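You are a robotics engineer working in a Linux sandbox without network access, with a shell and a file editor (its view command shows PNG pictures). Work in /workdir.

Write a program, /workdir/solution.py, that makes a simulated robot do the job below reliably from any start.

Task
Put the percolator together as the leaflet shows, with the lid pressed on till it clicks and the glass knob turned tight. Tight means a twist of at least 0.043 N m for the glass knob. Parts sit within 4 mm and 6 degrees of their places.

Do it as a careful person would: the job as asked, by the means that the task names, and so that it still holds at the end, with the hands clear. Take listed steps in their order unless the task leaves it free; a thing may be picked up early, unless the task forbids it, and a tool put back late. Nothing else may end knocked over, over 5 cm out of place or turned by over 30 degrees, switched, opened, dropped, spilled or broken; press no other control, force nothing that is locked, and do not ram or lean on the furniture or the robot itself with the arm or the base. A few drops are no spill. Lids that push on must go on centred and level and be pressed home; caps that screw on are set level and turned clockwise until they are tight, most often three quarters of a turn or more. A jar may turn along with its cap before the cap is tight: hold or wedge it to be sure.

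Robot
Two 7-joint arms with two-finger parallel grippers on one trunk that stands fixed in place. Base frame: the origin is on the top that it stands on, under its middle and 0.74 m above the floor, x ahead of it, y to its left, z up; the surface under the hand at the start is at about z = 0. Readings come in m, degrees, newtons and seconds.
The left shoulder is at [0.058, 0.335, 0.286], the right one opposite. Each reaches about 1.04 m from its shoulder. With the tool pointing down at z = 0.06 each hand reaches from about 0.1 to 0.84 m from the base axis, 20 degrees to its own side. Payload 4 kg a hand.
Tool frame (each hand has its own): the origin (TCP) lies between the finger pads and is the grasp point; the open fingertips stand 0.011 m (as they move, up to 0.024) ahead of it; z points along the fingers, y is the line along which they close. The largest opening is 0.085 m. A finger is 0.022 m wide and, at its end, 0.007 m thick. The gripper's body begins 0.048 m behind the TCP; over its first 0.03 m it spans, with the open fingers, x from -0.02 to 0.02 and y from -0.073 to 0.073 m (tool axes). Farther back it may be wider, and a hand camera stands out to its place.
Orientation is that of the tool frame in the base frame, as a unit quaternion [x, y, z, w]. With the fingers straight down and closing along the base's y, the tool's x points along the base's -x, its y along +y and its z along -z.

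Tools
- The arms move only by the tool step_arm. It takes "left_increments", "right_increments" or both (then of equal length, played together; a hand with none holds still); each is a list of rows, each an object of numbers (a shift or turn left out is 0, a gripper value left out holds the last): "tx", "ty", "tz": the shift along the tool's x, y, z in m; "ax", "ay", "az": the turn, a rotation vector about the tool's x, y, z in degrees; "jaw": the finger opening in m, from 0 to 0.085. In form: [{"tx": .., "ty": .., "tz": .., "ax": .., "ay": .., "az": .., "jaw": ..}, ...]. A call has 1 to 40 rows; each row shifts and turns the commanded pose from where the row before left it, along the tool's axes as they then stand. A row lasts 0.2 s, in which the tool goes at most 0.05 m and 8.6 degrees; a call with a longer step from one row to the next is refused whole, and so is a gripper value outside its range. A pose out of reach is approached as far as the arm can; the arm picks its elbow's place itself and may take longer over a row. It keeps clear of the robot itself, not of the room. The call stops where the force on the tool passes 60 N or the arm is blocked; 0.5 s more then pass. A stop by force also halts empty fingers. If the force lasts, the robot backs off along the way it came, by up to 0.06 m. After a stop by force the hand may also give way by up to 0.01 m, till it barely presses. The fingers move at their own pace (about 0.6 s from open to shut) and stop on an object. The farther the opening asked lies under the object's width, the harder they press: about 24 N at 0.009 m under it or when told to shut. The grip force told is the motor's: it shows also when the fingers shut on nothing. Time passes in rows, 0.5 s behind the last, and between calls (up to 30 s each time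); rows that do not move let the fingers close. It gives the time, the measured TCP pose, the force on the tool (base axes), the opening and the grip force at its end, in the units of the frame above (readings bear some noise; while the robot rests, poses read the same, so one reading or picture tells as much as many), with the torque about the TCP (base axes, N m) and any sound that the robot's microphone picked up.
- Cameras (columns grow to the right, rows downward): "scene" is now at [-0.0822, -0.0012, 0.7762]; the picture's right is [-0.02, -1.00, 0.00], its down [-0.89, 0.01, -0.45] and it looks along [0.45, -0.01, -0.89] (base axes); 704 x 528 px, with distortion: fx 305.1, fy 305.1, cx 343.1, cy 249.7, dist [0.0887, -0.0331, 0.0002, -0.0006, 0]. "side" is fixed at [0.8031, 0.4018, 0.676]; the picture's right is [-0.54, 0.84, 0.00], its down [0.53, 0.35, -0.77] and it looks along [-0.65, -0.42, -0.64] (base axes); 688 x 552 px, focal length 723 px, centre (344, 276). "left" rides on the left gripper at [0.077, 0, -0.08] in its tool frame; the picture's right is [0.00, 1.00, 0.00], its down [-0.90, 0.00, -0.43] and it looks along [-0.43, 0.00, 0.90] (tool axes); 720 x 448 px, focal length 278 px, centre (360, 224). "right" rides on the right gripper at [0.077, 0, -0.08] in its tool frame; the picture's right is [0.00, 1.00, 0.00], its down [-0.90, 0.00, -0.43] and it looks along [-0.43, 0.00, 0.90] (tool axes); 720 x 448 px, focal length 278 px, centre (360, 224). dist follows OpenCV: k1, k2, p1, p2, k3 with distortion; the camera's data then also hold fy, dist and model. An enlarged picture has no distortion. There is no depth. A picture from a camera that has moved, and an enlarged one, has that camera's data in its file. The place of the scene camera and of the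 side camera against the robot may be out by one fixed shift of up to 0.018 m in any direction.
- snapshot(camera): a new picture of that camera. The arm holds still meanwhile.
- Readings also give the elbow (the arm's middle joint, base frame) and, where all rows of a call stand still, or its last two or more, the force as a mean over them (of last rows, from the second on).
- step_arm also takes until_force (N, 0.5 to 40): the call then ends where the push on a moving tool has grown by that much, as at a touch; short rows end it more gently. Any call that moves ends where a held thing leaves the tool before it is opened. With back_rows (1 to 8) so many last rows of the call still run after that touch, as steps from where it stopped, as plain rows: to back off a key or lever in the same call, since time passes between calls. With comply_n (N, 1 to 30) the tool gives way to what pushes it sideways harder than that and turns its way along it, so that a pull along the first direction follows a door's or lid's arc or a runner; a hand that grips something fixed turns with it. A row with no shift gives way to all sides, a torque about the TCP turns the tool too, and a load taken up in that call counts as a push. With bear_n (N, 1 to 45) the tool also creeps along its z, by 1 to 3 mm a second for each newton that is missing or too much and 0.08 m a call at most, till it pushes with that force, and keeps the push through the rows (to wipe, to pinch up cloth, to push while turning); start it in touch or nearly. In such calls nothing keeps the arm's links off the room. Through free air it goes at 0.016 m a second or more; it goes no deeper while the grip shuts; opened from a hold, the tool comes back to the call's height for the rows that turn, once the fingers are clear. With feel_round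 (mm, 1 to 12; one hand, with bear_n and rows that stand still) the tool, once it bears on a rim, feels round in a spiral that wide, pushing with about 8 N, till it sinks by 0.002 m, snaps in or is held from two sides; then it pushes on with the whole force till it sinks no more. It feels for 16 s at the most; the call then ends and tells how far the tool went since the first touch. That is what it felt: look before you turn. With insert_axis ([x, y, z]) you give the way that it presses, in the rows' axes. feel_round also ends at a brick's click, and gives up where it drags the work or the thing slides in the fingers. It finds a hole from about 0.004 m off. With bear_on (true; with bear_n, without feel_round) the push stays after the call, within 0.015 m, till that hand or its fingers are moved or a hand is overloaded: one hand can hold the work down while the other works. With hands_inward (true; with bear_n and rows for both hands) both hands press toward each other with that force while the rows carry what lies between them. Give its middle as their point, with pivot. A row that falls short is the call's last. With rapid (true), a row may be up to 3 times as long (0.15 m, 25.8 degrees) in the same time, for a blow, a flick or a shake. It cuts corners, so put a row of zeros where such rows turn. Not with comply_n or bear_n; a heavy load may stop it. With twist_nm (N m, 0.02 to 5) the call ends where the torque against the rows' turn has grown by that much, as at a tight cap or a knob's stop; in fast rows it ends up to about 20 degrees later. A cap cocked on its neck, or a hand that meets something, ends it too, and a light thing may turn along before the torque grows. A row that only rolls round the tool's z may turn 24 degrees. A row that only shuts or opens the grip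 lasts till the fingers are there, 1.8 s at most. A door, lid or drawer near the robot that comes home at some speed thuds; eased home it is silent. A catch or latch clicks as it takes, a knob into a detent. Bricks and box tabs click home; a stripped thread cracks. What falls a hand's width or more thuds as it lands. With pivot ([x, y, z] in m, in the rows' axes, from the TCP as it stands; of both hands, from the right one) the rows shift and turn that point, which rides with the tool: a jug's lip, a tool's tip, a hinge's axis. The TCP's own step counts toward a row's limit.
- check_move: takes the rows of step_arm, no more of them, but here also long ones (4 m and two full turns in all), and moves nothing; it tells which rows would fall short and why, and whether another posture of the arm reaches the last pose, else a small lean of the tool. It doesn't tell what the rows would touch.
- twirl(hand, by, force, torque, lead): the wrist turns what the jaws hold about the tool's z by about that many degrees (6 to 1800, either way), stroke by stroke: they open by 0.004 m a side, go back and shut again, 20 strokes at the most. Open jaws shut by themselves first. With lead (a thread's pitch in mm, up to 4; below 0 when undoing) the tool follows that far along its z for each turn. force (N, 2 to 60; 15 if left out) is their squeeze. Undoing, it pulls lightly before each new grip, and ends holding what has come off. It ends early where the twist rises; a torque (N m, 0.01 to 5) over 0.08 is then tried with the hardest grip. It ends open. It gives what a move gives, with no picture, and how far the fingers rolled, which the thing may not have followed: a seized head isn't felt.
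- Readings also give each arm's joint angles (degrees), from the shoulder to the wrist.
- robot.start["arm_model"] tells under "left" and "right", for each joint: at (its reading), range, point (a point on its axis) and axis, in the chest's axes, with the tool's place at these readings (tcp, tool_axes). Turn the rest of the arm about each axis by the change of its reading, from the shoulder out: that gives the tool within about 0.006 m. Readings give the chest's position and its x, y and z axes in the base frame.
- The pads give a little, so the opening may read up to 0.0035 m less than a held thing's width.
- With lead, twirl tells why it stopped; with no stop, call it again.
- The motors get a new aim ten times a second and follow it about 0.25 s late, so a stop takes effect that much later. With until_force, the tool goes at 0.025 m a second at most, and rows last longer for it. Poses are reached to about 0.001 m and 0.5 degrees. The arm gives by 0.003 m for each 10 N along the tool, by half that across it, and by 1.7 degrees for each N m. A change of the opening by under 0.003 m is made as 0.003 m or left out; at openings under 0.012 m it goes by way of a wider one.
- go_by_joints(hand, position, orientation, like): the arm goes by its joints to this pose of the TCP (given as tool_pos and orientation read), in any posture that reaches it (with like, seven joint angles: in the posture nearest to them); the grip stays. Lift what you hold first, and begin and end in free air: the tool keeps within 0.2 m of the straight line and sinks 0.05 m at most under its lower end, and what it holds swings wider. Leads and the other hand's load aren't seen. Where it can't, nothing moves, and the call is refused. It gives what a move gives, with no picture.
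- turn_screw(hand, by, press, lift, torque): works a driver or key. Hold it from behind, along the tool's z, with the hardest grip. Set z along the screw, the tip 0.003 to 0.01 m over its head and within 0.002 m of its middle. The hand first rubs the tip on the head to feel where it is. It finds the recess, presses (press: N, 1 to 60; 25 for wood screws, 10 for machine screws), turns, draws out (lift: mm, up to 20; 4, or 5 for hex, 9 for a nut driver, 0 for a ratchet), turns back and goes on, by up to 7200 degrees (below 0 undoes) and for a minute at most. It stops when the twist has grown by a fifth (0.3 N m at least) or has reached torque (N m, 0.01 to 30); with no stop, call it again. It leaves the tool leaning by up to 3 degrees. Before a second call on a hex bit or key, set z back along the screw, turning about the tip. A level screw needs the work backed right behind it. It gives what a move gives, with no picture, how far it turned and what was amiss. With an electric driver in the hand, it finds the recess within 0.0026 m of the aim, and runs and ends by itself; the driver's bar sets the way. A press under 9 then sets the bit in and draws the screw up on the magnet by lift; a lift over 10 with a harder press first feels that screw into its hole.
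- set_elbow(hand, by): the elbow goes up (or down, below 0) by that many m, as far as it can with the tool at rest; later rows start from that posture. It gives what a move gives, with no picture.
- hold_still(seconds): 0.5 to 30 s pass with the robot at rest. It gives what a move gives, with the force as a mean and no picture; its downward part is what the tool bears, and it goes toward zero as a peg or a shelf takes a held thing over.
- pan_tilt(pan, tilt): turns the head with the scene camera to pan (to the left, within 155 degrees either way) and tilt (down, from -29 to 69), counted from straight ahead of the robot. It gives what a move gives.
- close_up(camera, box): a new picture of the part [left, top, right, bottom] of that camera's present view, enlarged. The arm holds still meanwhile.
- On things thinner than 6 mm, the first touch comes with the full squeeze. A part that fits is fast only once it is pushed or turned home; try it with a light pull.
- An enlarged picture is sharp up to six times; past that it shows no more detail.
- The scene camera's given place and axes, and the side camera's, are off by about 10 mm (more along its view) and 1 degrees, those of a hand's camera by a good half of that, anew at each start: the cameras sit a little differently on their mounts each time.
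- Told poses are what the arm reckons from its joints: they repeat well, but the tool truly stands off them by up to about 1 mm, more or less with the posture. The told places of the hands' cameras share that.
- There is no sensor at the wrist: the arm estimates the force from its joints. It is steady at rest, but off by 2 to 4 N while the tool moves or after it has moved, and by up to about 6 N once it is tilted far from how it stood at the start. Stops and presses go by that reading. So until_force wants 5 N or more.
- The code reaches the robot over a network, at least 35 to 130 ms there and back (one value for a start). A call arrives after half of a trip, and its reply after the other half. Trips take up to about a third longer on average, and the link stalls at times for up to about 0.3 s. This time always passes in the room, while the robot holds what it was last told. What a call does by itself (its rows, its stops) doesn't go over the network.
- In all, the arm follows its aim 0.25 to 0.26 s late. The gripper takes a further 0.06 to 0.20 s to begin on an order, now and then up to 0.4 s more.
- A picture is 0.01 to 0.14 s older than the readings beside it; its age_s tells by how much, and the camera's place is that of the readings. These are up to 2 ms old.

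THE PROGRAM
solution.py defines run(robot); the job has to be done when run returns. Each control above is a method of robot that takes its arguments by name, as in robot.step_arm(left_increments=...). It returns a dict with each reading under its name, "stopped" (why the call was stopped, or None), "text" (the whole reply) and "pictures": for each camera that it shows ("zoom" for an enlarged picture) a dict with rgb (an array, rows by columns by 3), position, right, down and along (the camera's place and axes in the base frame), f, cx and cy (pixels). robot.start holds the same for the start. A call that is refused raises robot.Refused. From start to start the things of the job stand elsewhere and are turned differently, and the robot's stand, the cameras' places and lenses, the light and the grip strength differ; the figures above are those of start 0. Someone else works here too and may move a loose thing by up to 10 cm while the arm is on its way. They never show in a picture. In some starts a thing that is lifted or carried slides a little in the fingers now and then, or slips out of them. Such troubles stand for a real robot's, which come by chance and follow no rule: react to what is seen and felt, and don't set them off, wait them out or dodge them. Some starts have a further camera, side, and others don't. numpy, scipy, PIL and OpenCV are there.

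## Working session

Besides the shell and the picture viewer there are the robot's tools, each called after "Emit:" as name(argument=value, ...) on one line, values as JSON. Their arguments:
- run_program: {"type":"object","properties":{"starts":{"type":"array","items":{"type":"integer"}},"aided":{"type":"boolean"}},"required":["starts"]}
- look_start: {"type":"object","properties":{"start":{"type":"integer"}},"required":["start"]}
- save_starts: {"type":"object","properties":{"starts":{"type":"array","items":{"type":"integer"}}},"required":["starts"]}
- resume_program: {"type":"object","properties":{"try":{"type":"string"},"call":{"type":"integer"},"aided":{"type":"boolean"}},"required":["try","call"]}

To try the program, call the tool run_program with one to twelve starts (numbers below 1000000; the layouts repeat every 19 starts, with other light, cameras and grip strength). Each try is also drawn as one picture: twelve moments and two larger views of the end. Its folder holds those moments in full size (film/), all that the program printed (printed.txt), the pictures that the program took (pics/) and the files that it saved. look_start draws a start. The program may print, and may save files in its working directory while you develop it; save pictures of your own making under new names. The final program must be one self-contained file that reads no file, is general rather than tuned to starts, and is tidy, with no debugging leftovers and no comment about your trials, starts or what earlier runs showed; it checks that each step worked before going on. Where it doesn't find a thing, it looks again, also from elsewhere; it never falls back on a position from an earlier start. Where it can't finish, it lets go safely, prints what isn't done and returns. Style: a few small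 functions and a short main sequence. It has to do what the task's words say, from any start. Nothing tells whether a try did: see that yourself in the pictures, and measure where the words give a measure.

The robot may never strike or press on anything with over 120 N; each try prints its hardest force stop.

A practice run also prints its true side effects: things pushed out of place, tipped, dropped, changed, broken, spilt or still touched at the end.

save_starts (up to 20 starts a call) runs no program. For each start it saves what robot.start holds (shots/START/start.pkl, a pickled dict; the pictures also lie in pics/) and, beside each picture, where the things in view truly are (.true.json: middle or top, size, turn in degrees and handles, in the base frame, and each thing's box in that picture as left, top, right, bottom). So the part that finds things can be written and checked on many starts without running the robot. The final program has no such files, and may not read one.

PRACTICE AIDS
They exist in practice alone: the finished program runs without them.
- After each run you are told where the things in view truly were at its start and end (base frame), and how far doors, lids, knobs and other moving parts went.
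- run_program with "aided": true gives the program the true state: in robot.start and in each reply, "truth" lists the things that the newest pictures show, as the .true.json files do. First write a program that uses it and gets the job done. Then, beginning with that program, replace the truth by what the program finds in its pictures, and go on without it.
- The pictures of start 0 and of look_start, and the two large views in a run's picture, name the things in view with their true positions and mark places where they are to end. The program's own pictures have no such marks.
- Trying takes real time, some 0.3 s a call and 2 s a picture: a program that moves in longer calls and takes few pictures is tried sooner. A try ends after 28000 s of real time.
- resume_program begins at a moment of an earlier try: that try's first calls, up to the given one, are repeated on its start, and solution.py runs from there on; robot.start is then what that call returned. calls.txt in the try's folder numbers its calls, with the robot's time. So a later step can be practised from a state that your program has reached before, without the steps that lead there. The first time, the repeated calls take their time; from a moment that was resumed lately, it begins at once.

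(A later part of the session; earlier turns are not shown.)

```bash
cd /workdir; cat src/f_task.py
```

```text
# ---------------------------------------------------------------- the job

TILES = list(product((0.28, 0.68), (0.33, 0, -0.33)))  # the middles of the scene camera's close-ups


class Bench:
    """The robot, and what it knows of the things before it."""

    def __init__(self, robot):
        self.robot = robot
        self.arms = [Arm(robot, 'left', 1), Arm(robot, 'right', -1)]
        self.things = {}  # where each thing on the table was last seen
        self.done = []  # the parts that are in the pot
        self.fallen = set()  # the parts that have gone astray, and so may lie in any way
        self.places = []  # where a part could be set down
        self.mistaken = []  # places where a closer look did not bear out a match
        self.drift = np.zeros(3)  # the error of the scene camera's place
        self.scene = self.plan = None

    def seat(self, name):
        return Thing(name, pose(self.things['pot'].foot + UP * PARTS[name].seat))

    def stack(self):
        return [self.things['pot'], *map(self.seat, self.done)]

    def clicked(self):
        return any(arm.clicked for arm in self.arms)

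    def others(self, *but):
        return [thing for name, thing in self.things.items() if name not in but]

    def spread(self):
        """The outline of all that is known to stand on the table."""
        points = np.vstack([arm.shoulder for arm in self.arms] + [thing.points() for thing in self.others()])
        return cv2.convexHull(np.float32(points[:, :2]).copy())

    def obstacles(self, arm, *but):
        robot = [post(0, 0, 0.06, 0, 0.7)] + [post(*other.shoulder[:2], 0.07, 0, 0.35) for other in self.arms]
        robot += [post(*other.home[:2, 3], 0.08, 0.34, 0.7) for other in self.arms if other is not arm]
        parts = self.stack()[1:] if 'pot' in self.things and 'pot' not in but else []
        return np.vstack(robot + [thing.points() for thing in self.others(*but) + parts])

    def park(self, *but):
        for arm in self.arms:
            if arm not in but:
                arm.park(self.obstacles(arm))

    def travel(self, arm, goal):
        self.park(arm)
        arm.travel(goal, self.obstacles(arm))

    # ------------------------------------------------------------ looking

    def scene_view(self, point, radius):
        picture = close_up(self.robot, 'scene', self.scene, np.array(point), radius)
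        return View({**picture, 'position': picture['position'] + self.drift})

    def hand_views(self):
        """Close-ups from the hands, high over one part of the table after another."""
        for (x, y), arm in product(((0.3, 0.1), (0.3, 0.35), (0.55, 0.35), (0.55, 0.1)), self.arms):
            if not arm.held:
                self.travel(arm, tool_pose((x, y * arm.side, 0.36)))
                yield [(arm.look(centre, 0.12), centre, 0.1) for centre in grid((x, y * arm.side), 0.09, 0.18)]

    def pick_out(self, name, sights, fallen):
        """The best match for a thing in these views, away from what is known to be something else."""
        found = best(Thing(name, thing.at, thing.match - 2 * max(0, outside(self.spread(), thing.middle) - 0.18))
                     for view, centre, span in sights
                     for thing in find(view.cover(self.others()), name, centre, span, fallen)
                     if all(norm(thing.middle - place) > 0.02 for place in self.mistaken))
        return found if seen(found) else None

    def survey(self, names, wanted):
        """Looks for the named things with the scene camera, and goes on with the hands' for the one that is wanted."""
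        self.park(*(arm for arm in self.arms if arm.held))
        sights = [(self.scene_view((*centre, 0), 0.2), centre, 0.2) for centre in TILES]
        views = [view for view, *_ in sights]
        known, self.things = self.things, {thing.name: thing for thing in self.others(*names)}
        self.things['leaflet'] = find_leaflet(self.scene_view((0.4, 0, 0), 1), views)
        if self.plan:
            self.fallen.add(wanted)
        for name in names:
            found = self.pick_out(name, sights, name in self.fallen)
            if name == wanted and not found:
                found = next(filter(None, (self.pick_out(name, nearer, True) for nearer in self.hand_views())), None)
            if found and name == 'pot':
                self.set_pot(found, views, found.foot[2])
            elif found:
                self.things[name] = found
        self.places = bare_places(views, self.spread())
        if wanted not in self.things:
            self.things, self.mistaken = known, []
            raise Trouble(f'the {wanted} is nowhere to be seen')

    def facing(self):
        return heading(self.things['fittings'].at[:, 0]) if 'fittings' in self.things else None

    def set_pot(self, seen, views, floor=0.):
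        self.things['pot'] = Thing('pot', pose((*seen.foot[:2], floor)))
        self.things['fittings'] = find_fittings(views, self.things['pot'], self.stack()[1:], self.facing())

    def follow_pot(self, view, span, *wider):
        """Finds the pot again, by its rim or its lid. Tells how far it has moved, or None if it isn't seen."""
        pot = self.things['pot']
        marks = [pot] * ('lid' not in self.done) + [self.seat('lid')] * ('spreader' in self.done)
        found = best(fit(thing, [view], (5, 5, 0.5, 0, 0, 0), 0.0015, 0.006) for mark in marks
                     for thing in search(view, mark.name, mark.foot, span, [(0, mark.middle[2] - 0.004)]))
        if seen(found):
            self.set_pot(found, [view, *wider])
            return norm(found.foot[:2] - pot.foot[:2])

    def calibrate(self, arm):
        """Finds how the hand's camera sits on its mount, from where the pot shows when seen from five sides."""
        sights, arm.mount = [], np.eye(4)
        for turn, offset in ((0, (0, 0, 0.17)), (100, (0, 0.04, 0.09)), (0, (-0.06, 0, 0.08)), (-100, (0, -0.04, 0.09)),
                             (0, (0.02, 0, 0.08))):
            pot = self.things['pot']
            yaw = heading(pot.foot - arm.shoulder) + turn + np.random.uniform(-10, 10)  # A second go gets other views.
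            self.travel(arm, tool_pose(carry(pose(pot.top, yaw), offset), yaw))
            if not sights:
                pot = find_pot(arm.look(pot.top, 0.18), pot.foot, 0.13) or pot
            view = arm.look(pot.top, 0.085)
            found = find_pot(view, pot.foot, 0.04)
            if not seen(found):
                raise Trouble('the pot is not where it was')
            self.things['pot'] = Thing('pot', pose((*found.top[:2], 0)))
            sights.append((view.told, carry(view.to_camera, found.top)))

        def misses(guess):
            rim = [*guess[6:], found.height]
            found_at = np.array([carry(told @ nudge(guess[:6]), point) for told, point in sights])
            return np.r_[(found_at - rim).ravel(), 0.02 * guess[:6]]

        solved = least_squares(misses, [0] * 6 + [*pot.foot[:2]], x_scale=0.01, loss='soft_l1', f_scale=0.0005)
        if abs(solved.fun).max() > 0.004:
            raise Trouble('the views of the pot do not agree')
        arm.mount = nudge(solved.x[:6])
        self.follow_pot(arm.look(self.things['pot'].top, 0.11), 0.02)

    def prepare(self):
        """Finds the pot, puts the three cameras right by it, and then finds the parts."""
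        self.robot.pan_tilt(pan=0, tilt=58)
        self.scene = View(self.robot.snapshot(camera='scene')['pictures']['scene'])
        self.survey(['pot'], 'pot')
        for arm in self.arms:
            self.calibrate(arm)
        self.park()
        pot = self.things['pot']
        found = find_pot(self.scene_view(pot.middle, 0.13), pot.foot, 0.05)
        if seen(found):
            self.drift += pot.middle - found.middle
        self.survey(self.loose(), 'stem')

    def loose(self):
        """The parts that are not yet in the pot, those that are easiest to see first."""
        names = 'basket', 'lid', 'filter', 'spreader', 'stem', 'knob', 'spring'
        return [name for name in names if name not in self.done]

    def inspect(self, arm, name):
        """Finds the part again from above, with its neighbours, and returns a close view of it."""
        part = self.things.pop(name)
        view, fallen = arm.look(part.middle, 0.16), part.tilt > 30 or name in self.fallen
        for other in self.others('leaflet', 'pot', 'fittings'):
            found = refit(other, [view], 0.003, 0.01)
            if found.match > 0.5:
                self.things[other.name] = found
        for guess in apart(find(view.cover(self.others()), name, part.middle, 0.12, fallen), 0.04, 3):
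            view = arm.look(guess.middle, 1.3 * guess.size + 0.015).cover(self.others())
            found = best(find(view, name, guess.middle, 0.015, fallen))
            if seen(found):
                self.things[name] = found
                return view
        self.mistaken.append(part.middle)
        raise Trouble(f'the {name} is not where it was seen')

    def sight(self, arm, goal):
        """Brings the held part next to the pot's axis, and returns the point at which it has to enter."""
        for _ in range(4):
            entry = self.things['pot'].foot + UP * max(thing.top[2] for thing in self.stack())
            self.travel(arm, viewpoint(goal, arm.held, entry))
            view = arm.look(entry, 0.075).cover([arm.held.moved(arm.at)])
            moved = self.follow_pot(view, 0.03)
            if moved is not None and moved < 0.008:
                break
            if moved is None:
                arm.go(raised(arm.at, 0.1))
                if self.follow_pot(arm.look(entry, 0.2).cover([arm.held.moved(arm.at)]), 0.13) is None:
                    self.survey(['pot'], 'pot')
        else:
            raise Trouble('the pot is not found again')
        arm.check_grip()
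        onto = next(thing for thing in self.stack() if thing.name == PARTS[arm.held.name].onto)
        if onto.name == 'stem':
            view = arm.look(onto.top, 0.015).cover([arm.held.moved(arm.at)])
            onto = Thing('tip', pose(onto.top - UP * Thing('tip').height))
        onto = fit(onto, [view], (2, 2, 0.3, 0, 0, 0), 0.001, 0.004)
        return np.r_[onto.top[:2], entry[2]]

    def in_place(self, arm, name):
        """The part as two views into the pot show it, if it sits where it belongs."""
        views = []
        for turn in (-40, 40):
            pot = self.things['pot']
            yaw = heading(pot.foot - arm.shoulder) + turn
            self.travel(arm, tool_pose(carry(pose(pot.foot, yaw), (0.02, 0, 0.23)), yaw))
            if not views:
                self.follow_pot(arm.look(pot.top, 0.1), 0.03)
            seat = self.seat(name)
            views.append(arm.look(seat.middle, seat.size + 0.012))
        rest = [thing for thing in self.stack() if thing.name != name]
        part = fit(seat, views, (2, 2, 3, 1, 1, 0), 0.0015, 0.004, rest)
        shown = np.mean([view.evidence(part, rest) for view in views]) > 0.35
        off = part.middle - seat.middle
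        play = 1.7 if name == 'lid' and not self.clicked() else 1  # Till it is pressed home, the lid rides on the rim.
        return part if shown and max(norm(off[:2]), abs(off[2])) < 0.004 * play and part.tilt < 5 * play else None

    # ------------------------------------------------------------ handling

    def choose(self, name, aims):
        """The easiest plan that is within reach all the way. A part that can't be brought onward is set aside."""
        for _ in range(4):
            planner = Planner(name, self.arms, self.stack(), self.places, self.obstacles)
            plan = planner.easiest(self.things[name], aims) or planner.easiest(self.things[name], ASIDE)
            if not plan:
                return None
            arm, grasp, goal = plan.arm, plan.grasp, plan.goal
            self.park(arm)
            if arm.reaches([aloft(arm.at), hover(arm, grasp), aloft(grasp), grasp, aloft(grasp), aloft(goal), goal]):
                return plan
            arm.tried += [grasp, goal]

    def grip(self, arm, part, band, grasp):
        arm.move(raised(grasp, 0.02))
        arm.lower(grasp)
        if arm.at[2, 3] > grasp[2, 3] + 0.004:
            raise Trouble(f'the fingers met something beside the {part.name}')
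        arm.jaw(0)
        if abs(arm.opening - band.width) > 0.004:
            raise Trouble(f'the fingers missed the {part.name}')
        arm.held = part.moved(inv(arm.at))

    def pick(self, name, aims):
        """Takes the part up, after a look from above and another from close by. Returns the plan, if there is one."""
        plan = self.choose(name, aims)
        for _ in range(3):
            place = self.things[name].middle
            arm = plan.arm if plan else min(self.arms, key=lambda arm: abs(norm(place - arm.shoulder) - 0.45))
            with suppress(OutOfReach):
                self.travel(arm, hover(arm, plan.grasp if plan else tool_pose(place, heading(place - arm.shoulder))))
            view = self.inspect(arm, name)
            plan = self.choose(name, aims)
            if not plan:
                return None
            if plan.arm is arm and norm(self.things[name].middle - place) < 0.04:
                break
        arm = plan.arm
        arm.tried.append(plan.grasp)
        arm.jaw(gape(plan.band))
        self.travel(arm, raised(plan.grasp, 0.045))
        closer = arm.look(plan.part.middle, 1.3 * plan.part.size + 0.005).cover(self.others(name))
        part = refit(plan.part, [view, closer], 0.0015, 0.004)
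        if not seen(refit(part, [closer], 0.0006, 0.001)):
            raise Trouble(f'the {name} has moved')
        self.plan = plan._replace(part=part, grasp=part.at @ inv(plan.part.at) @ plan.grasp)
        self.grip(arm, part, plan.band, self.plan.grasp)
        arm.tried.append(plan.goal)
        del self.things[name]
        return self.plan

    def let_go(self, arm):
        arm.jaw(arm.opening + 0.01)
        arm.go(raised(arm.at, max(0.05, 0.2 - arm.at[2, 3])))

    def set_down(self, arm, goal):
        self.travel(arm, raised(goal, 0.03))
        arm.lower(raised(goal, -0.008))
        self.things[arm.held.name] = arm.held.moved(arm.at)
        self.let_go(arm)

    def insert(self, arm, goal):
        """Lowers the held part to its seat. Where it catches, it is lifted, sighted anew and tried a little aside."""
        name, end = arm.held.name, self.plan.part.moved(goal @ inv(self.plan.grasp)).foot[2]
        for aside in ((0, 0), (1.3, 0), (-1.3, 0), (0, 1.2), (0, -1.2), (2.8, 0), (-2.8, 0)):
            entry, aside = self.sight(arm, goal), goal[:3, :2] @ aside * [0.001, 0.001, 0]
            for height in (0.025, 0.014, 0.005):
                arm.move(aligned(goal, arm.held, entry + aside + UP * height))
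            # The basket's long tube takes the stem along, back to the middle of the pot.
            middle = self.things['pot'].foot if name == 'basket' else entry
            arm.lower(aligned(goal, arm.held, np.r_[middle[:2], end - 0.002] + aside))
            if arm.held.moved(arm.at).foot[2] < end + PARTS[name].short:
                return self.let_go(arm)
        raise Trouble(f'the {name} does not go in')

    def clear_way(self, name):
        """Takes up a part that crowds this one."""
        points = self.things[name].points()
        gaps = [(other.distance(points).min(), other.name) for other in self.others(name) if other.name in PARTS]
        for gap, other in sorted(gaps):
            if gap < 0.07 and (plan := self.pick(other, ASIDE)):
                return plan
        self.mistaken.append(self.things.pop(name).middle)
        raise Trouble(f'no hand can take the {name} as it lies')

    def bring(self, name):
        """Takes the part to the pot, after setting it upright or within easier reach where that is needed."""
        for _ in range(6):
            plan = self.pick(name, ONWARD) or self.clear_way(name)
            if plan.aim == 'into pot':
                return self.insert(plan.arm, plan.goal)
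            self.set_down(plan.arm, plan.goal)
        raise Trouble(f'the {name} does not stand up')

    def put_in(self, name):
        taken = name not in self.things and self.plan and self.plan.part.name == name
        if not (taken and self.in_place(self.plan.arm, name)):
            if name not in self.things:
                self.survey(self.loose(), name)
            self.bring(name)
            if not self.in_place(self.plan.arm, name):
                raise Trouble(f'the {name} is not seen in its place')
        self.done.append(name)
        self.mistaken = []
        for arm in self.arms:
            arm.tried = []

    def regrip(self, name, turn):
        """Grips the topmost part from straight above, the hand turned by so much from its middle position."""
        top = self.seat(name).top
        arm = min(self.arms, key=lambda arm: arm.strain(tool_pose(top, heading(top - arm.shoulder)))
                  + (arm is not self.plan.arm))
        part = self.in_place(arm, name)
        if not part:
            raise Trouble(f'the {name} is not seen in its place')
        part = Thing(name, pose((*part.middle[:2], self.seat(name).foot[2]), heading(part.foot - arm.shoulder) + turn))
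        band = BANDS[name][0]
        arm.jaw(gape(band))
        self.travel(arm, raised(grasp_on(part, band, 0), 0.04))
        self.grip(arm, part, band, grasp_on(part, band, 0))
        arm.held = None
        return arm, part, band

    def press_lid(self):
        arm = self.regrip('lid', 0)[0]
        for force in (30, 45, 45):
            arm.step([{}] * 12, bear_n=force)
            if self.clicked():
                return self.let_go(arm)
        raise Trouble('the lid does not click')

    def pot_facing(self, arm):
        """How the pot is turned. The hand on the knob hides its one side from either camera, so both are asked."""
        top = self.things['pot'].top
        self.follow_pot(arm.look(top, 0.12), 0.01, self.scene_view(top, 0.12).cover([Hand(arm.at, arm.opening)]))
        return self.facing()

    def tighten_knob(self):
        """Turns the knob till the pot, pressed onto the table, turns along. That takes well over the twist asked."""
        arm, knob, band = self.regrip('knob', 72)
        grasp, before = grasp_on(knob, band, 0), self.pot_facing(arm)
        for stroke in range(1, 49):
            arm.step([{'az': 6}] * 3, bear_n=10)
            if wrap(before - self.pot_facing(arm)) > 6:
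                self.let_go(arm)
                if not self.in_place(arm, 'knob') or wrap(before - self.pot_facing(arm)) < 4:
                    raise Trouble('the knob is not sure to be tight')
                return
            if stroke % 8 == 0:
                arm.jaw(gape(band))
                grasp[:2, 3] = self.things['pot'].foot[:2]
                arm.go(raised(grasp, 0.01))
                self.grip(arm, knob, band, grasp)
                arm.held = None
        raise Trouble('the knob does not get tight')

    def recover(self):
        """Sets down whatever is held where it was taken from, notes where to look for what fell, and parks the arms."""
        for arm in self.arms:
            lost, arm.lost = arm.lost, None
            if lost and norm((lost.middle - self.things['pot'].foot)[:2]) > 0.07:
                self.things[lost.name] = Thing(lost.name, pose(lost.middle * [1, 1, 0]))
                self.fallen.add(lost.name)
            if arm.held:
                self.set_down(arm, self.plan.grasp)
            elif arm.at[2, 3] < 0.2:
                self.let_go(arm)
        self.park()


def attempt(bench, step):
    """Tells whether the step worked, at the first go or a later one."""
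    for retry in range(12):
        try:
            if retry:
                bench.recover()
            step()
            return True
        except (Trouble, bench.robot.Refused) as trouble:
            print(trouble)
    return False


def run(robot):
    bench = Bench(robot)
    steps = [('find the pot and its parts', bench.prepare)]
    for name in PARTS:
        steps.append((f'put in the {name}', partial(bench.put_in, name)))
        if name == 'lid':
            steps.append(('press the lid home', bench.press_lid))
    steps.append(('turn the knob tight', bench.tighten_knob))
    while steps and attempt(bench, steps[0][1]):
        steps.pop(0)
    attempt(bench, bench.recover)
    print('Not done: ' + ', '.join(title for title, _ in steps) if steps else 'The percolator is together.')
```

```bash
cd /workdir; cut -c1-220 runs/027_start63/dev.txt | sed -n 18,190p; cat runs/027_start63/printed.txt | tail -20
```

```text
      spring m0.54 [363.5, 57.6, 3.0] t0.0 err[2.5, -1.4, -5.2] tt0
 prepare[29] drift [1.0, -9.7, -10.2]
## put_in ('stem',) call 53 t 105 pic 30
 choose[29] left grasp [-66.0, 0.0, 0.0] goal [534.0, 24.0, 143.0] [-30.0, 0.0, -0.0] into pot band 0
 inspect[31] stem m0.75 [210.6, 66.4, 8.6] t0.2 err[-0.2, 0.2, 0.6] tt0
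 choose[31] left grasp [-67.0, -0.0, -0.0] goal [534.0, 24.0, 143.0] [-30.0, 0.0, -0.0] into pot band 0
 grip[32] stem m0.74 [210.4, 66.4, 7.8] t0.2 err[-0.5, 0.2, -0.2] tt0 w 0.0088 off [1.2, -0.0, -0.4]
   [66] NOTE ['heard: thud', 'stopped in row 6 (left hand): the held thing left the tool; the commanded pose is now the ']
the stem left the fingers
## put_in ('stem',) call 68 t 152 pic 33
 choose[32] left grasp [-45.0, -0.0, -0.0] goal [534.0, 24.0, 143.0] [-30.0, 0.0, -0.0] into pot band 0
 inspect[34] stem m0.38 [467.4, -25.7, 3.2] t0.5 err[253.8, -125.5, 55.2] tt103
 choose[34] right grasp [47.0, 0.0, -0.0] goal [534.0, 24.0, 143.0] [30.0, 0.0, -0.0] into pot band 0
the stem is not where it was seen
## put_in ('stem',) call 82 t 208 pic 39
 in_place[41] NO rel [-1.1, 1.4, 4.2] ev [0.18, 0.22] stem m0.17 [533.6, 25.1, 8.2] t0.2 err[320.5, -74.7, 60.2] tt103
 survey[48] 
      leaflet m0.96 [503.6, 268.3, 0.7] t0.7
      pot m0.00 [534.6, 23.9, 0.0] t0.0 err[-0.4, -1.1, -0.5] tt0
      fittings m0.66 [534.6, 23.9, 0.0] t0.0
      basket m0.83 [311.3, -55.7, 4.8] t0.2 err[2.3, -2.6, -3.2] tt0
      lid m0.67 [858.7, -65.6, 5.9] t0.4 err[5.7, 2.5, -2.1] tt0
      filter m0.85 [195.5, -98.9, 3.6] t0.4 err[2.4, -3.9, -4.4] tt0
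      spreader m0.83 [289.2, -42.0, 2.8] t1.0 err[-425.7, 56.0, -5.2] tt0
      stem m0.50 [275.0, 65.3, 28.9] t100.4 err[-0.3, -3.0, -2.8] tt103
      knob m0.48 [702.1, 160.6, 4.4] t0.0 err[-3.9, -0.4, 2.0] tt122
      spring m0.56 [363.4, 57.6, 3.2] t0.0 err[2.4, -1.4, -5.0] tt0
 choose[48] right grasp [153.0, -20.0, 0.0] goal [562.0, -200.0, 36.0] [0.0, -19.0, -0.0] aside band 2
 inspect[50] stem m0.55 [275.0, 66.0, 30.8] t100.8 err[0.8, -0.6, -1.5] tt103
 choose[50] right grasp [151.0, -21.0, 0.0] goal [562.0, -200.0, 36.0] [0.0, -19.0, 0.0] aside band 2
 grip[51] stem m0.65 [274.5, 66.5, 34.3] t101.9 err[0.5, -0.3, 0.7] tt103 w 0.0088 off [0.4, -0.5, -0.5]
   [112] NOTE ['stopped in row 8 (right hand): the force on the tool changed by as much as was asked; the ']
 lower[51] off [0.3, -0.3, 7.1] foot 26.4 F [0.8, 0.7, -0.9]
 choose[51] right grasp [0.0, 1.0, 0.0] goal [655.0, -200.0, 26.0] [0.0, 1.0, 0.0] aside band 0
 inspect[53] stem m0.55 [529.2, -193.5, 26.8] t99.5 err[-0.8, -0.3, -1.0] tt99
   CHECK right hand would fall short: row 12, 20 (row 12: joint 6 at its end (1 is at the shoulder); short by 0.001 m and 3.0 degrees; another posture of the arm reaches the last pose)
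   CHECK right hand would fall short: row 12, 20 (row 12: joint 6 at its end (1 is at the shoulder); short by 0.001 m and 3.0 degrees; another posture of the arm reaches the last pose)
   CHECK right hand would fall short: row 12, 20 (row 12: joint 6 at its end (1 is at the shoulder); short by 0.001 m and 3.0 degrees; another posture of the arm reaches the last pose)
   CHECK right hand would fall short: row 12, 20 (row 12: joint 6 at its end (1 is at the shoulder); short by 0.001 m and 3.0 degrees; another posture of the arm reaches the last pose)
 choose[53] NONE
no hand can take the stem as it lies
## put_in ('stem',) call 125 t 397 pic 54
 in_place[56] NO rel [-1.5, 0.4, 2.3] ev [0.17, 0.14] stem m0.15 [532.7, 24.5, 6.3] t0.2 err[-67.1, 221.4, 61.3] tt99
the stem is nowhere to be seen
## put_in ('stem',) call 187 t 732 pic 96
 in_place[98] NO rel [-1.2, 0.5, 4.4] ev [0.17, 0.14] stem m0.16 [532.9, 24.1, 8.4] t0.3 err[-67.1, 221.5, 63.4] tt99
 survey[105] 
      leaflet m0.96 [503.4, 268.2, 0.9] t0.7
      pot m0.00 [534.1, 24.0, 0.0] t0.0 err[-0.9, -1.0, -0.5] tt0
      fittings m0.63 [534.1, 24.0, 0.0] t0.0
      basket m0.83 [311.4, -55.7, 4.8] t0.3 err[2.3, -2.6, -3.2] tt0
      lid m0.67 [858.8, -65.6, 5.9] t0.3 err[5.8, 2.5, -2.1] tt0
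      filter m0.86 [195.5, -98.9, 3.5] t0.4 err[2.4, -3.9, -4.5] tt0
      spreader m0.82 [290.0, -42.2, 0.6] t2.5 err[-424.8, 56.0, -7.4] tt0
      stem m0.62 [533.6, -193.6, 27.0] t98.9 err[3.6, 0.3, 0.0] tt99
      knob m0.48 [688.3, 157.0, 31.8] t122.0 err[-4.8, -0.8, 5.6] tt122
      spring m0.54 [363.7, 57.6, 2.9] t0.0 err[2.7, -1.4, -5.3] tt0
 choose[105] left grasp [-3.0, 41.0, 0.0] goal [444.0, -239.0, 27.0] [-60.0, 41.0, 0.0] aside band 1
the stem is not where it was seen
## put_in ('stem',) call 209 t 806 pic 110
 in_place[112] NO rel [-2.0, -2.0, 1.0] ev [0.14, 0.14] stem m0.14 [532.3, 22.0, 5.0] t0.0 err[-67.7, 219.0, 60.0] tt99
   [217] UNWIND right [-60.4, -1.7, -34.7, 96.3, -0.8, 85.1, 25.8] [-27.4, -2.4, -3.2, 97.3, 0.0, 85.0, 24.3]
 survey[119] 
      leaflet m0.96 [503.3, 268.2, 1.0] t0.7
      pot m0.00 [534.3, 24.0, 0.0] t0.0 err[-0.7, -1.0, -0.5] tt0
      fittings m0.64 [534.3, 24.0, 0.0] t0.0
      basket m0.83 [311.4, -55.6, 4.7] t0.2 err[2.3, -2.6, -3.3] tt0
      lid m0.68 [860.1, -65.7, 4.8] t0.3 err[7.1, 2.4, -3.2] tt0
      filter m0.86 [195.5, -98.9, 3.6] t0.4 err[2.4, -3.9, -4.4] tt0
      spreader m0.83 [289.9, -42.1, 1.2] t0.6 err[-425.1, 55.9, -6.8] tt0
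      stem m0.47 [619.8, -196.6, 30.4] t98.8 err[34.2, 69.1, 3.5] tt99
      knob m0.49 [691.0, 155.6, 29.8] t122.0 err[-2.0, -2.7, 3.6] tt122
      spring m0.55 [363.3, 57.6, 3.2] t0.0 err[2.3, -1.4, -4.9] tt0
 choose[119] left grasp [-102.0, 59.0, 0.0] goal [204.0, 143.0, 72.0] [-60.0, -40.0, -0.0] righted band 1
 inspect[121] stem m0.49 [530.1, -192.2, 23.7] t97.6 err[0.5, 3.0, -1.7] tt99
   CHECK right hand would fall short: row 20 (row 20: joint 6 at its end (1 is at the shoulder); short by 0.018 m and 1.0 degrees; another posture of the arm reaches the last pose)
   CHECK right hand would fall short: row 20 (row 20: joint 6 at its end (1 is at the shoulder); short by 0.018 m and 1.0 degrees; another posture of the arm reaches the last pose)
   CHECK right hand would fall short: row 20 (row 20: joint 6 at its end (1 is at the shoulder); short by 0.018 m and 1.0 degrees; another posture of the arm reaches the last pose)
   CHECK right hand would fall short: row 20 (row 20: joint 6 at its end (1 is at the shoulder); short by 0.018 m and 1.0 degrees; another posture of the arm reaches the last pose)
 choose[121] NONE
no hand can take the stem as it lies
## put_in ('stem',) call 234 t 881 pic 122
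 in_place[124] NO rel [-1.7, 0.8, 2.5] ev [0.15, 0.14] stem m0.14 [532.5, 24.7, 6.5] t0.2 err[-67.4, 222.0, 61.5] tt99
 survey[143] 
      leaflet m0.96 [503.2, 268.2, 1.1] t0.7
      pot m0.00 [534.3, 24.2, 0.0] t0.0 err[-0.7, -0.8, -0.5] tt0
      fittings m0.63 [534.3, 24.2, 0.0] t0.0
      basket m0.83 [311.4, -55.6, 4.7] t0.3 err[2.3, -2.5, -3.3] tt0
      lid m0.67 [859.9, -65.6, 5.0] t0.3 err[6.9, 2.4, -3.0] tt0
      filter m0.86 [195.5, -98.9, 3.6] t0.4 err[2.4, -3.9, -4.4] tt0
      spreader m0.83 [289.6, -42.1, 1.6] t1.9 err[-425.2, 56.0, -6.4] tt0
      stem m0.37 [55.4, 473.5, 31.9] t102.3 err[-475.4, 674.8, 0.8] tt99
      knob m0.50 [689.7, 153.8, 18.6] t90.0 err[-2.2, -0.6, 0.6] tt122
      spring m0.51 [363.2, 57.4, 3.8] t0.0 err[2.2, -1.6, -4.4] tt0
 choose[143] left grasp [4.0, -32.0, 0.0] goal [439.0, -181.0, 129.0] [-60.0, 70.0, -0.0] righted band 0
 inspect[145] stem m0.38 [-0.4, 541.8, 31.9] t102.8 err[-531.3, 741.8, 0.1] tt99
 choose[145] left grasp [2.0, -33.0, 0.0] goal [439.0, -181.0, 129.0] [-60.0, 70.0, -0.0] righted band 0
the stem is not where it was seen
## put_in ('stem',) call 277 t 1083 pic 150
 in_place[152] NO rel [-0.7, 0.3, 3.4] ev [0.16, 0.16] stem m0.16 [533.1, 24.4, 7.4] t0.5 err[-66.3, 221.2, 62.4] tt99
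the stem is nowhere to be seen
## put_in ('stem',) call 339 t 1415 pic 192
 in_place[194] NO rel [-2.1, -0.2, 3.2] ev [0.16, 0.14] stem m0.15 [532.6, 23.7, 7.2] t0.3 err[-67.8, 220.9, 62.2] tt99
 survey[201] 
      leaflet m0.96 [503.1, 268.2, 1.2] t0.7
      pot m0.00 [534.4, 24.1, 0.0] t0.0 err[-0.6, -0.9, -0.5] tt0
      fittings m0.63 [534.4, 24.1, 0.0] t0.0
      basket m0.83 [311.4, -55.7, 4.6] t0.3 err[2.4, -2.6, -3.4] tt0
      lid m0.68 [859.2, -65.6, 5.5] t0.3 err[6.2, 2.4, -2.5] tt0
      filter m0.85 [195.5, -98.9, 3.6] t0.4 err[2.4, -3.9, -4.4] tt0
      spreader m0.84 [290.0, -42.3, 1.2] t1.5 err[-425.0, 55.8, -6.8] tt0
      stem m0.63 [533.8, -193.7, 26.7] t98.9 err[3.9, 0.2, -0.3] tt99
      knob m0.49 [707.9, 160.9, 32.6] t180.0 err[1.9, -0.1, -1.0] tt122
      spring m0.50 [363.2, 57.4, 3.5] t0.0 err[2.2, -1.6, -4.6] tt0
 choose[201] left grasp [-3.0, 41.0, 0.0] goal [444.0, -239.0, 27.0] [-60.0, 41.0, 0.0] aside band 1
the stem is not where it was seen
## put_in ('stem',) call 361 t 1485 pic 206
 in_place[208] NO rel [-2.1, -0.5, 2.5] ev [0.18, 0.14] stem m0.16 [532.1, 23.4, 6.5] t0.2 err[-67.8, 220.6, 61.5] tt99
   [369] UNWIND right [-61.8, -1.7, -35.4, 96.6, -1.4, 84.8, 26.6] [-26.8, -2.5, -2.7, 97.4, 0.0, 84.9, 24.3]
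the stem is nowhere to be seen
## put_in ('stem',) call 424 t 1820 pic 248
 in_place[250] NO rel [-1.9, 0.8, 1.4] ev [0.14, 0.13] stem m0.14 [532.0, 24.6, 5.4] t0.1 err[-67.9, 221.7, 60.4] tt99
 survey[257] 
      leaflet m0.96 [502.9, 268.1, 1.3] t0.7
      pot m0.00 [534.1, 23.9, 0.0] t0.0 err[-1.0, -1.1, -0.5] tt0
      fittings m0.65 [534.1, 23.9, 0.0] t0.0
      basket m0.83 [311.3, -55.7, 4.8] t0.3 err[2.3, -2.6, -3.2] tt0
      lid m0.67 [859.7, -65.6, 5.2] t0.3 err[6.7, 2.4, -2.8] tt0
      filter m0.85 [195.5, -98.9, 3.5] t0.4 err[2.4, -3.9, -4.5] tt0
      spreader m0.82 [289.7, -42.2, 1.9] t1.7 err[-425.3, 56.0, -6.1] tt0
      stem m0.62 [533.7, -193.6, 26.9] t98.9 err[3.7, 0.3, -0.1] tt99
      knob m0.50 [691.0, 157.7, 31.4] t122.0 err[-2.0, -0.8, 5.1] tt122
      spring m0.52 [363.3, 57.4, 3.5] t0.0 err[2.3, -1.6, -4.6] tt0
 choose[257] left grasp [-3.0, 41.0, 0.0] goal [444.0, -239.0, 27.0] [-60.0, 41.0, 0.0] aside band 1
the stem is not where it was seen
## put_in ('stem',) call 446 t 1890 pic 262
 in_place[264] NO rel [-1.7, -1.3, 3.8] ev [0.18, 0.17] stem m0.17 [532.8, 22.9, 7.8] t0.3 err[-67.5, 219.7, 62.8] tt99
 survey[283] 
      leaflet m0.96 [502.9, 268.1, 1.4] t0.7
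      pot m0.00 [534.2, 24.0, 0.0] t0.0 err[-0.8, -1.0, -0.5] tt0
      fittings m0.63 [534.2, 24.0, 0.0] t0.0
      basket m0.83 [311.3, -55.7, 4.7] t0.2 err[2.3, -2.6, -3.3] tt0
      lid m0.67 [860.1, -65.7, 4.9] t0.3 err[7.0, 2.4, -3.1] tt0
      filter m0.86 [195.6, -98.9, 3.4] t0.4 err[2.5, -3.9, -4.6] tt0
      spreader m0.82 [289.3, -42.2, 1.9] t2.2 err[-425.5, 56.0, -6.1] tt0
      stem m0.36 [55.9, 474.0, 31.6] t101.4 err[-474.6, 675.1, 1.6] tt99
      knob m0.49 [689.3, 153.7, 18.8] t90.0 err[-2.6, -0.4, 0.8] tt122
      spring m0.55 [363.6, 57.6, 2.9] t0.0 err[2.6, -1.4, -5.3] tt0
 choose[283] left grasp [3.0, -31.0, 0.0] goal [439.0, -181.0, 129.0] [-60.0, 70.0, -0.0] righted band 0
the stem is not where it was seen
Not done: put in the stem, put in the spring, put in the basket, put in the filter, put in the spreader, put in the lid, press the lid home, put in the knob, turn the knob tight
   JOINTS [ -35.  -16.  -50.   26.  -10.   43.  -92.  -62.  -11.  -68.   40.   -4.
   65. -105.] [ 50.  62.  34. 133.  40.  96. 152.  55.  60.   2. 105.  59. 100. 147.]
calls 485 t 2067.8
the stem left the fingers
the stem is not where it was seen
no hand can take the stem as it lies
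the stem is nowhere to be seen
the stem is not where it was seen
no hand can take the stem as it lies
the stem is not where it was seen
the stem is nowhere to be seen
the stem is not where it was seen
the stem is nowhere to be seen
the stem is not where it was seen
the stem is not where it was seen
Not done: put in the stem, put in the spring, put in the basket, put in the filter, put in the spreader, put in the lid, press the lid home, put in the knob, turn the knob tight
```

```bash
cd /workdir; cat dev/hooks.py; cat dev/t_re.py; cat dev/build.sh
```

```text
# ==== DEV HOOKS ====
import pickle as _pk, time as _tm
_F=open('dev.txt','w');_print=print
def print(*a,**k): _print(*a,file=_F,flush=True); (len(a)==1 and str(a[0])[0] not in ' #') and _print(*a)
_LOG=[];_J=[];_T={};_S={}
_N={'stem':'pump stem','spring':'basket spring','basket':'coffee basket','filter':'filter disc','spreader':'spreader plate','lid':'percolator lid','knob':'glass knob','pot':'percolator pot'}
def _r(v,k=1e3,n=1): return (np.asarray(v,float)*k).round(n).tolist()
def _err(t):
    x=_T.get(_N.get(t.name))
    if not x: return ''
    c=np.array(x['centre'])
    if t.name=='pot': a=np.radians(x['yaw']); c=c-0.0175*np.array([np.cos(a),np.sin(a),0])
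    return f" err{_r(t.middle-c)} tt{x['tilt']}"
def _d(t): return 'None' if t is None else f"{t.name} m{t.match:.2f} {_r(t.foot)} t{t.tilt:.1f}"+_err(t)
class _Robot:
    def __init__(s,r): s.r=r; s.start=r.start; s.Refused=r.Refused; s.n=0; s.t=0
    def __getattr__(s,k):
        def f(**a):
            s.n+=1; r=getattr(s.r,k)(**a)
            if 'truth' in r and r['pictures']:
                for t in r['truth']: _T[t['name']]=t
            if k=='check_move' and 'short' in r['text']: print('   CHECK',r['text'][:200])
            if 't' in r:
                s.t=r['t']; _S['last']=r
                n=[l for l in r['text'].split('head pan')[1].split('\n')[1:] if l and 'so far' not in l]
                if n: print(f'   [{s.n}] NOTE',[l[:90] for l in n])
                for l in r['text'].split('\n'):
                    if 'out of reach' in l: print(f'   [{s.n}] SHORT',l[:6],l[50:190])
                _J.append(r['left_joint angles']+r['right_joint angles'])
                if k=='go_by_joints': print(f'   [{s.n}] UNWIND',a['hand'],_J[-2][7*(a['hand']=='right'):][:7] if len(_J)>1 else '',r[a['hand']+'_joint angles'])
                for h in ('left','right'):
                    e=r[h+'_elbow']
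                    if e[2]<0.3 or abs(e[1])>0.68: print('   ELBOW',h,e,r[h+'_joint angles'])
            for c,p in r.get('pictures',{}).items():
                q={x:y for x,y in p.items() if x!='rgb'}; q['jpg']=cv2.imencode('.jpg',p['rgb'][:,:,::-1],[1,96,cv2.IMWRITE_JPEG_SAMPLING_FACTOR,cv2.IMWRITE_JPEG_SAMPLING_FACTOR_444])[1]
                _LOG.append(dict(call=s.n,cam=a.get('camera'),pic=q,truth=r.get('truth'),name=_S.get('where'),
                    arms={x.name:(x.at,x.opening,x.mount,x.held and (x.held.name,x.held.at)) for x in _S['b'].arms},things={k:t.at for k,t in _S['b'].things.items()},done=list(_S['b'].done)))
            return r
        return f
def _wrap(cls,name,after):
    f=getattr(cls,name)
    def g(s,*a,**k):
        _S['where']=name; n=_S['r'].n
        if name in ('put_in','press_lid','tighten_knob','prepare'): print(f'## {name} {a} call {n} t {_S["r"].t:.0f} pic {len(_LOG)}'); _save()
        pre=s.held if cls is Arm else None
        r=f(s,*a,**k); m=after(s,a,r,pre)
        if m: print(f' {name}[{len(_LOG)-1}]',m)
        return r
    setattr(cls,name,g)
def _save():
    b=_S['b']; _S.setdefault('states',{})[_S['r'].n]=dict(things={k:t.at for k,t in b.things.items()},done=list(b.done),places=list(b.places),drift=b.drift.copy(),mounts=[a.mount for a in b.arms])
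_no=lambda s,a,r,p:None
for _k in ('put_in','press_lid','tighten_knob'): _wrap(Bench,_k,_no)
_wrap(Bench,'prepare',lambda s,a,r,p:f'drift {_r(s.drift)}')
_wrap(Bench,'survey',lambda s,a,r,p:''.join('\n      '+_d(t) for t in s.things.values()))
_wrap(Bench,'calibrate',lambda s,a,r,p:f'{a[0].name} {_r(a[0].mount[:3,3])} {_r(Rotation.from_matrix(a[0].mount[:3,:3]).as_rotvec(degrees=True),1,2)} res {_S.get("res")} '+_d(s.things['pot']))
_ls=least_squares
def least_squares(*a,**k):
    r=_ls(*a,**k); _S['res']=round(abs(r.fun).max()*1e3,2); return r
_wrap(Bench,'inspect',lambda s,a,r,p:_d(s.things[a[1]]))
_wrap(Bench,'choose',lambda s,a,r,p:'NONE' if not r else f"{r.arm.name} grasp {_r(attitude(r.grasp),1,0)} goal {_r(r.goal[:3,3],1e3,0)} {_r(attitude(r.goal),1,0)} {r.aim} band {BANDS[a[0]].index(r.band)}")
_wrap(Bench,'grip',lambda s,a,r,p:_d(a[1])+f' w {a[0].opening} off {_r(a[0].at[:3,3]-a[3][:3,3])}')
_wrap(Bench,'sight',lambda s,a,r,p:f"{_r(r)} rel pot {_r((r-s.things['pot'].foot)[:2])} m{_S['fit'].match:.2f}"+_err(s.things['pot']))
_wrap(Bench,'in_place',lambda s,a,r,p:f"{'ok' if r else 'NO'} rel {_r(_S['fit'].middle-s.seat(a[1]).middle)} ev {_S['ev'][-2:]} "+_d(_S['fit']))
_wrap(Bench,'follow_pot',lambda s,a,r,p:(f"moved {r} yaw {heading(s.things['fittings'].at[:,0]):.1f} m{s.things['fittings'].match:.2f} true {[_T.get(_N[k],{}).get('yaw') for k in ('pot','lid','knob')]} z {s.plan.arm.at[2,3]:.4f} Mz {_S['last'][s.plan.arm.name+'_moment'][2]}" if r is None or r>0.005 or 'knob' in s.done else None) if s.plan else None)
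_wrap(Arm,'check_grip',lambda s,a,r,p:f"shift {_r(s.held.middle-p.middle)} turn {angle(s.held.axis,p.axis):.1f} "+_d(s.held.moved(s.at)))
_wrap(Arm,'lower',lambda s,a,r,p:(f"off {_r(s.at[:3,3]-a[0][:3,3])} foot {s.held.moved(s.at).foot[2]*1e3:.1f} F {_S['last'][s.name+'_ft_force']}" if s.held else None))
_fit=fit
def fit(*a,**k):
    _S['fit']=_fit(*a,**k); return _S['fit']
_ev=View.evidence
def _e(s,*a):
    r=_ev(s,*a); _S.setdefault('ev',[]).append(round(float(r),2)); return r
View.evidence=_e
_best=best
def best(x):
    r=_best(x)
    if r: _S['fit']=r
    return r
_init=Bench.__init__
def _i(s,r): _S['b']=s; _init(s,r)
Bench.__init__=_i
_run=run
def run(robot):
    _S['r']=_Robot(robot)
    try: _run(_S['r'])
    finally:
        _pk.dump(_LOG,open('log.pkl','wb')); _pk.dump(_S.get('states'),open('states.pkl','wb')); print('   JOINTS',np.min(_J,0).round(),np.max(_J,0).round()); np.save('joints.npy',_J); print('calls',_S['r'].n,'t',_S['r'].t)
from t_plan import *
run,i=sys.argv[1],int(sys.argv[2]); s=int(run.split('start')[1])
L=load(run); S=pickle.load(open(f'/workdir/runs/{run}/states.pkl','rb')); b=bench(s%19)
print('old places',len(b.places)); b.things=known(L[i]); b.done=L[i]['done']
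for k in sorted(S)[:5]: print(k,len(S[k]['places']))
b.places=S[int(sys.argv[3])]['places']; print([(round(float(c)),p[:2].round(2).tolist()) for c,p in b.places])
print({k:(t.middle[:2].round(2).tolist(),round(float(t.match),2)) for k,t in b.things.items()})
name='stem'
for k in range(5):
    P=Planner(name,b.arms,b.stack(),b.places,b.obstacles); t0=time.time()
    p=P.easiest(b.things[name],ONWARD) or P.easiest(b.things[name],ASIDE)
    if not p: print('NONE'); break
    new=p.part.moved(p.goal@inv(p.grasp)); print(p.aim,p.arm.name,np.round(attitude(p.grasp)),np.round(attitude(p.goal)),new.middle.round(2),round(heading(new.axis)),sum(P.leads_on.values()),len(P.leads_on),f'{time.time()-t0:.0f}s')
    if p.aim=='into pot': break
    b.things[name]=new
v=View([l for l in L[:i] if l['cam']=='scene' and l['pic']['f']<400][-1]['pic']); im=draw(v,b.things.values())
for c,p in b.places: cv2.circle(im,tuple(v.project(p).astype(int).tolist()),3,(0,255,0),-1)
cv2.imwrite('/workdir/w/a.png',cv2.resize(im,None,fx=1.5,fy=1.5))
#!/bin/bash
cd /workdir; if [ "$1" = final ]; then cat src/*.py > solution.py; else cat src/*.py dev/hooks.py $1 > solution.py; fi; python3 -c "import ast;ast.parse(open('solution.py').read())"; wc -l solution.py
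```

```bash
cd /workdir; cat dev/t_show.py; export OMP_NUM_THREADS=1 OPENBLAS_NUM_THREADS=1; cd dev; python3 t_show.py 027_start63 stem "[106,107,108,109,120,121]"
```

```text
from lib import *
# usage: run name idx...   crops round the true place
L=load(sys.argv[1]); name=sys.argv[2]; ims=[]
for i in eval(sys.argv[3]):
    l=L[i]; t=truth(l,name); v=view(l)
    if not t: print(i,'no truth'); continue
    c=np.array(t['centre']); print(i,l['cam'],l['name'],t['centre'],t['yaw'],t['tilt'],'px',round(v.pixel(c)*1e3,3),'in view',v.shows(c[None]),v.project(c).round())
    im=crop(v,[],c,Thing(name).size*2,330); cv2.putText(im,str(i),(5,20),0,.7,(0,0,255),2); ims.append(im)
while len(ims)%5: ims.append(0*ims[0])
cv2.imwrite('/workdir/w/a.png',np.vstack([np.hstack(ims[i:i+5]) for i in range(0,len(ims),5)]))
106 left inspect [0.6, -0.197, 0.016] 72.0 99 px 0.751 in view [False] [360. 213.]
107 left inspect [0.6, -0.197, 0.016] 72.0 99 px 0.532 in view [False] [492. 280.]
108 left inspect [0.6, -0.197, 0.016] 72.0 99 px 0.648 in view [False] [481. 336.]
109 left inspect [0.6, -0.197, 0.016] 72.0 99 px 0.639 in view [False] [596. 392.]
120 left inspect [0.6, -0.197, 0.016] 72.0 99 px 0.804 in view [ True] [384. 114.]
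121 left inspect [0.6, -0.197, 0.016] 72.0 99 px 0.53 in view [ True] [358. 198.]
```

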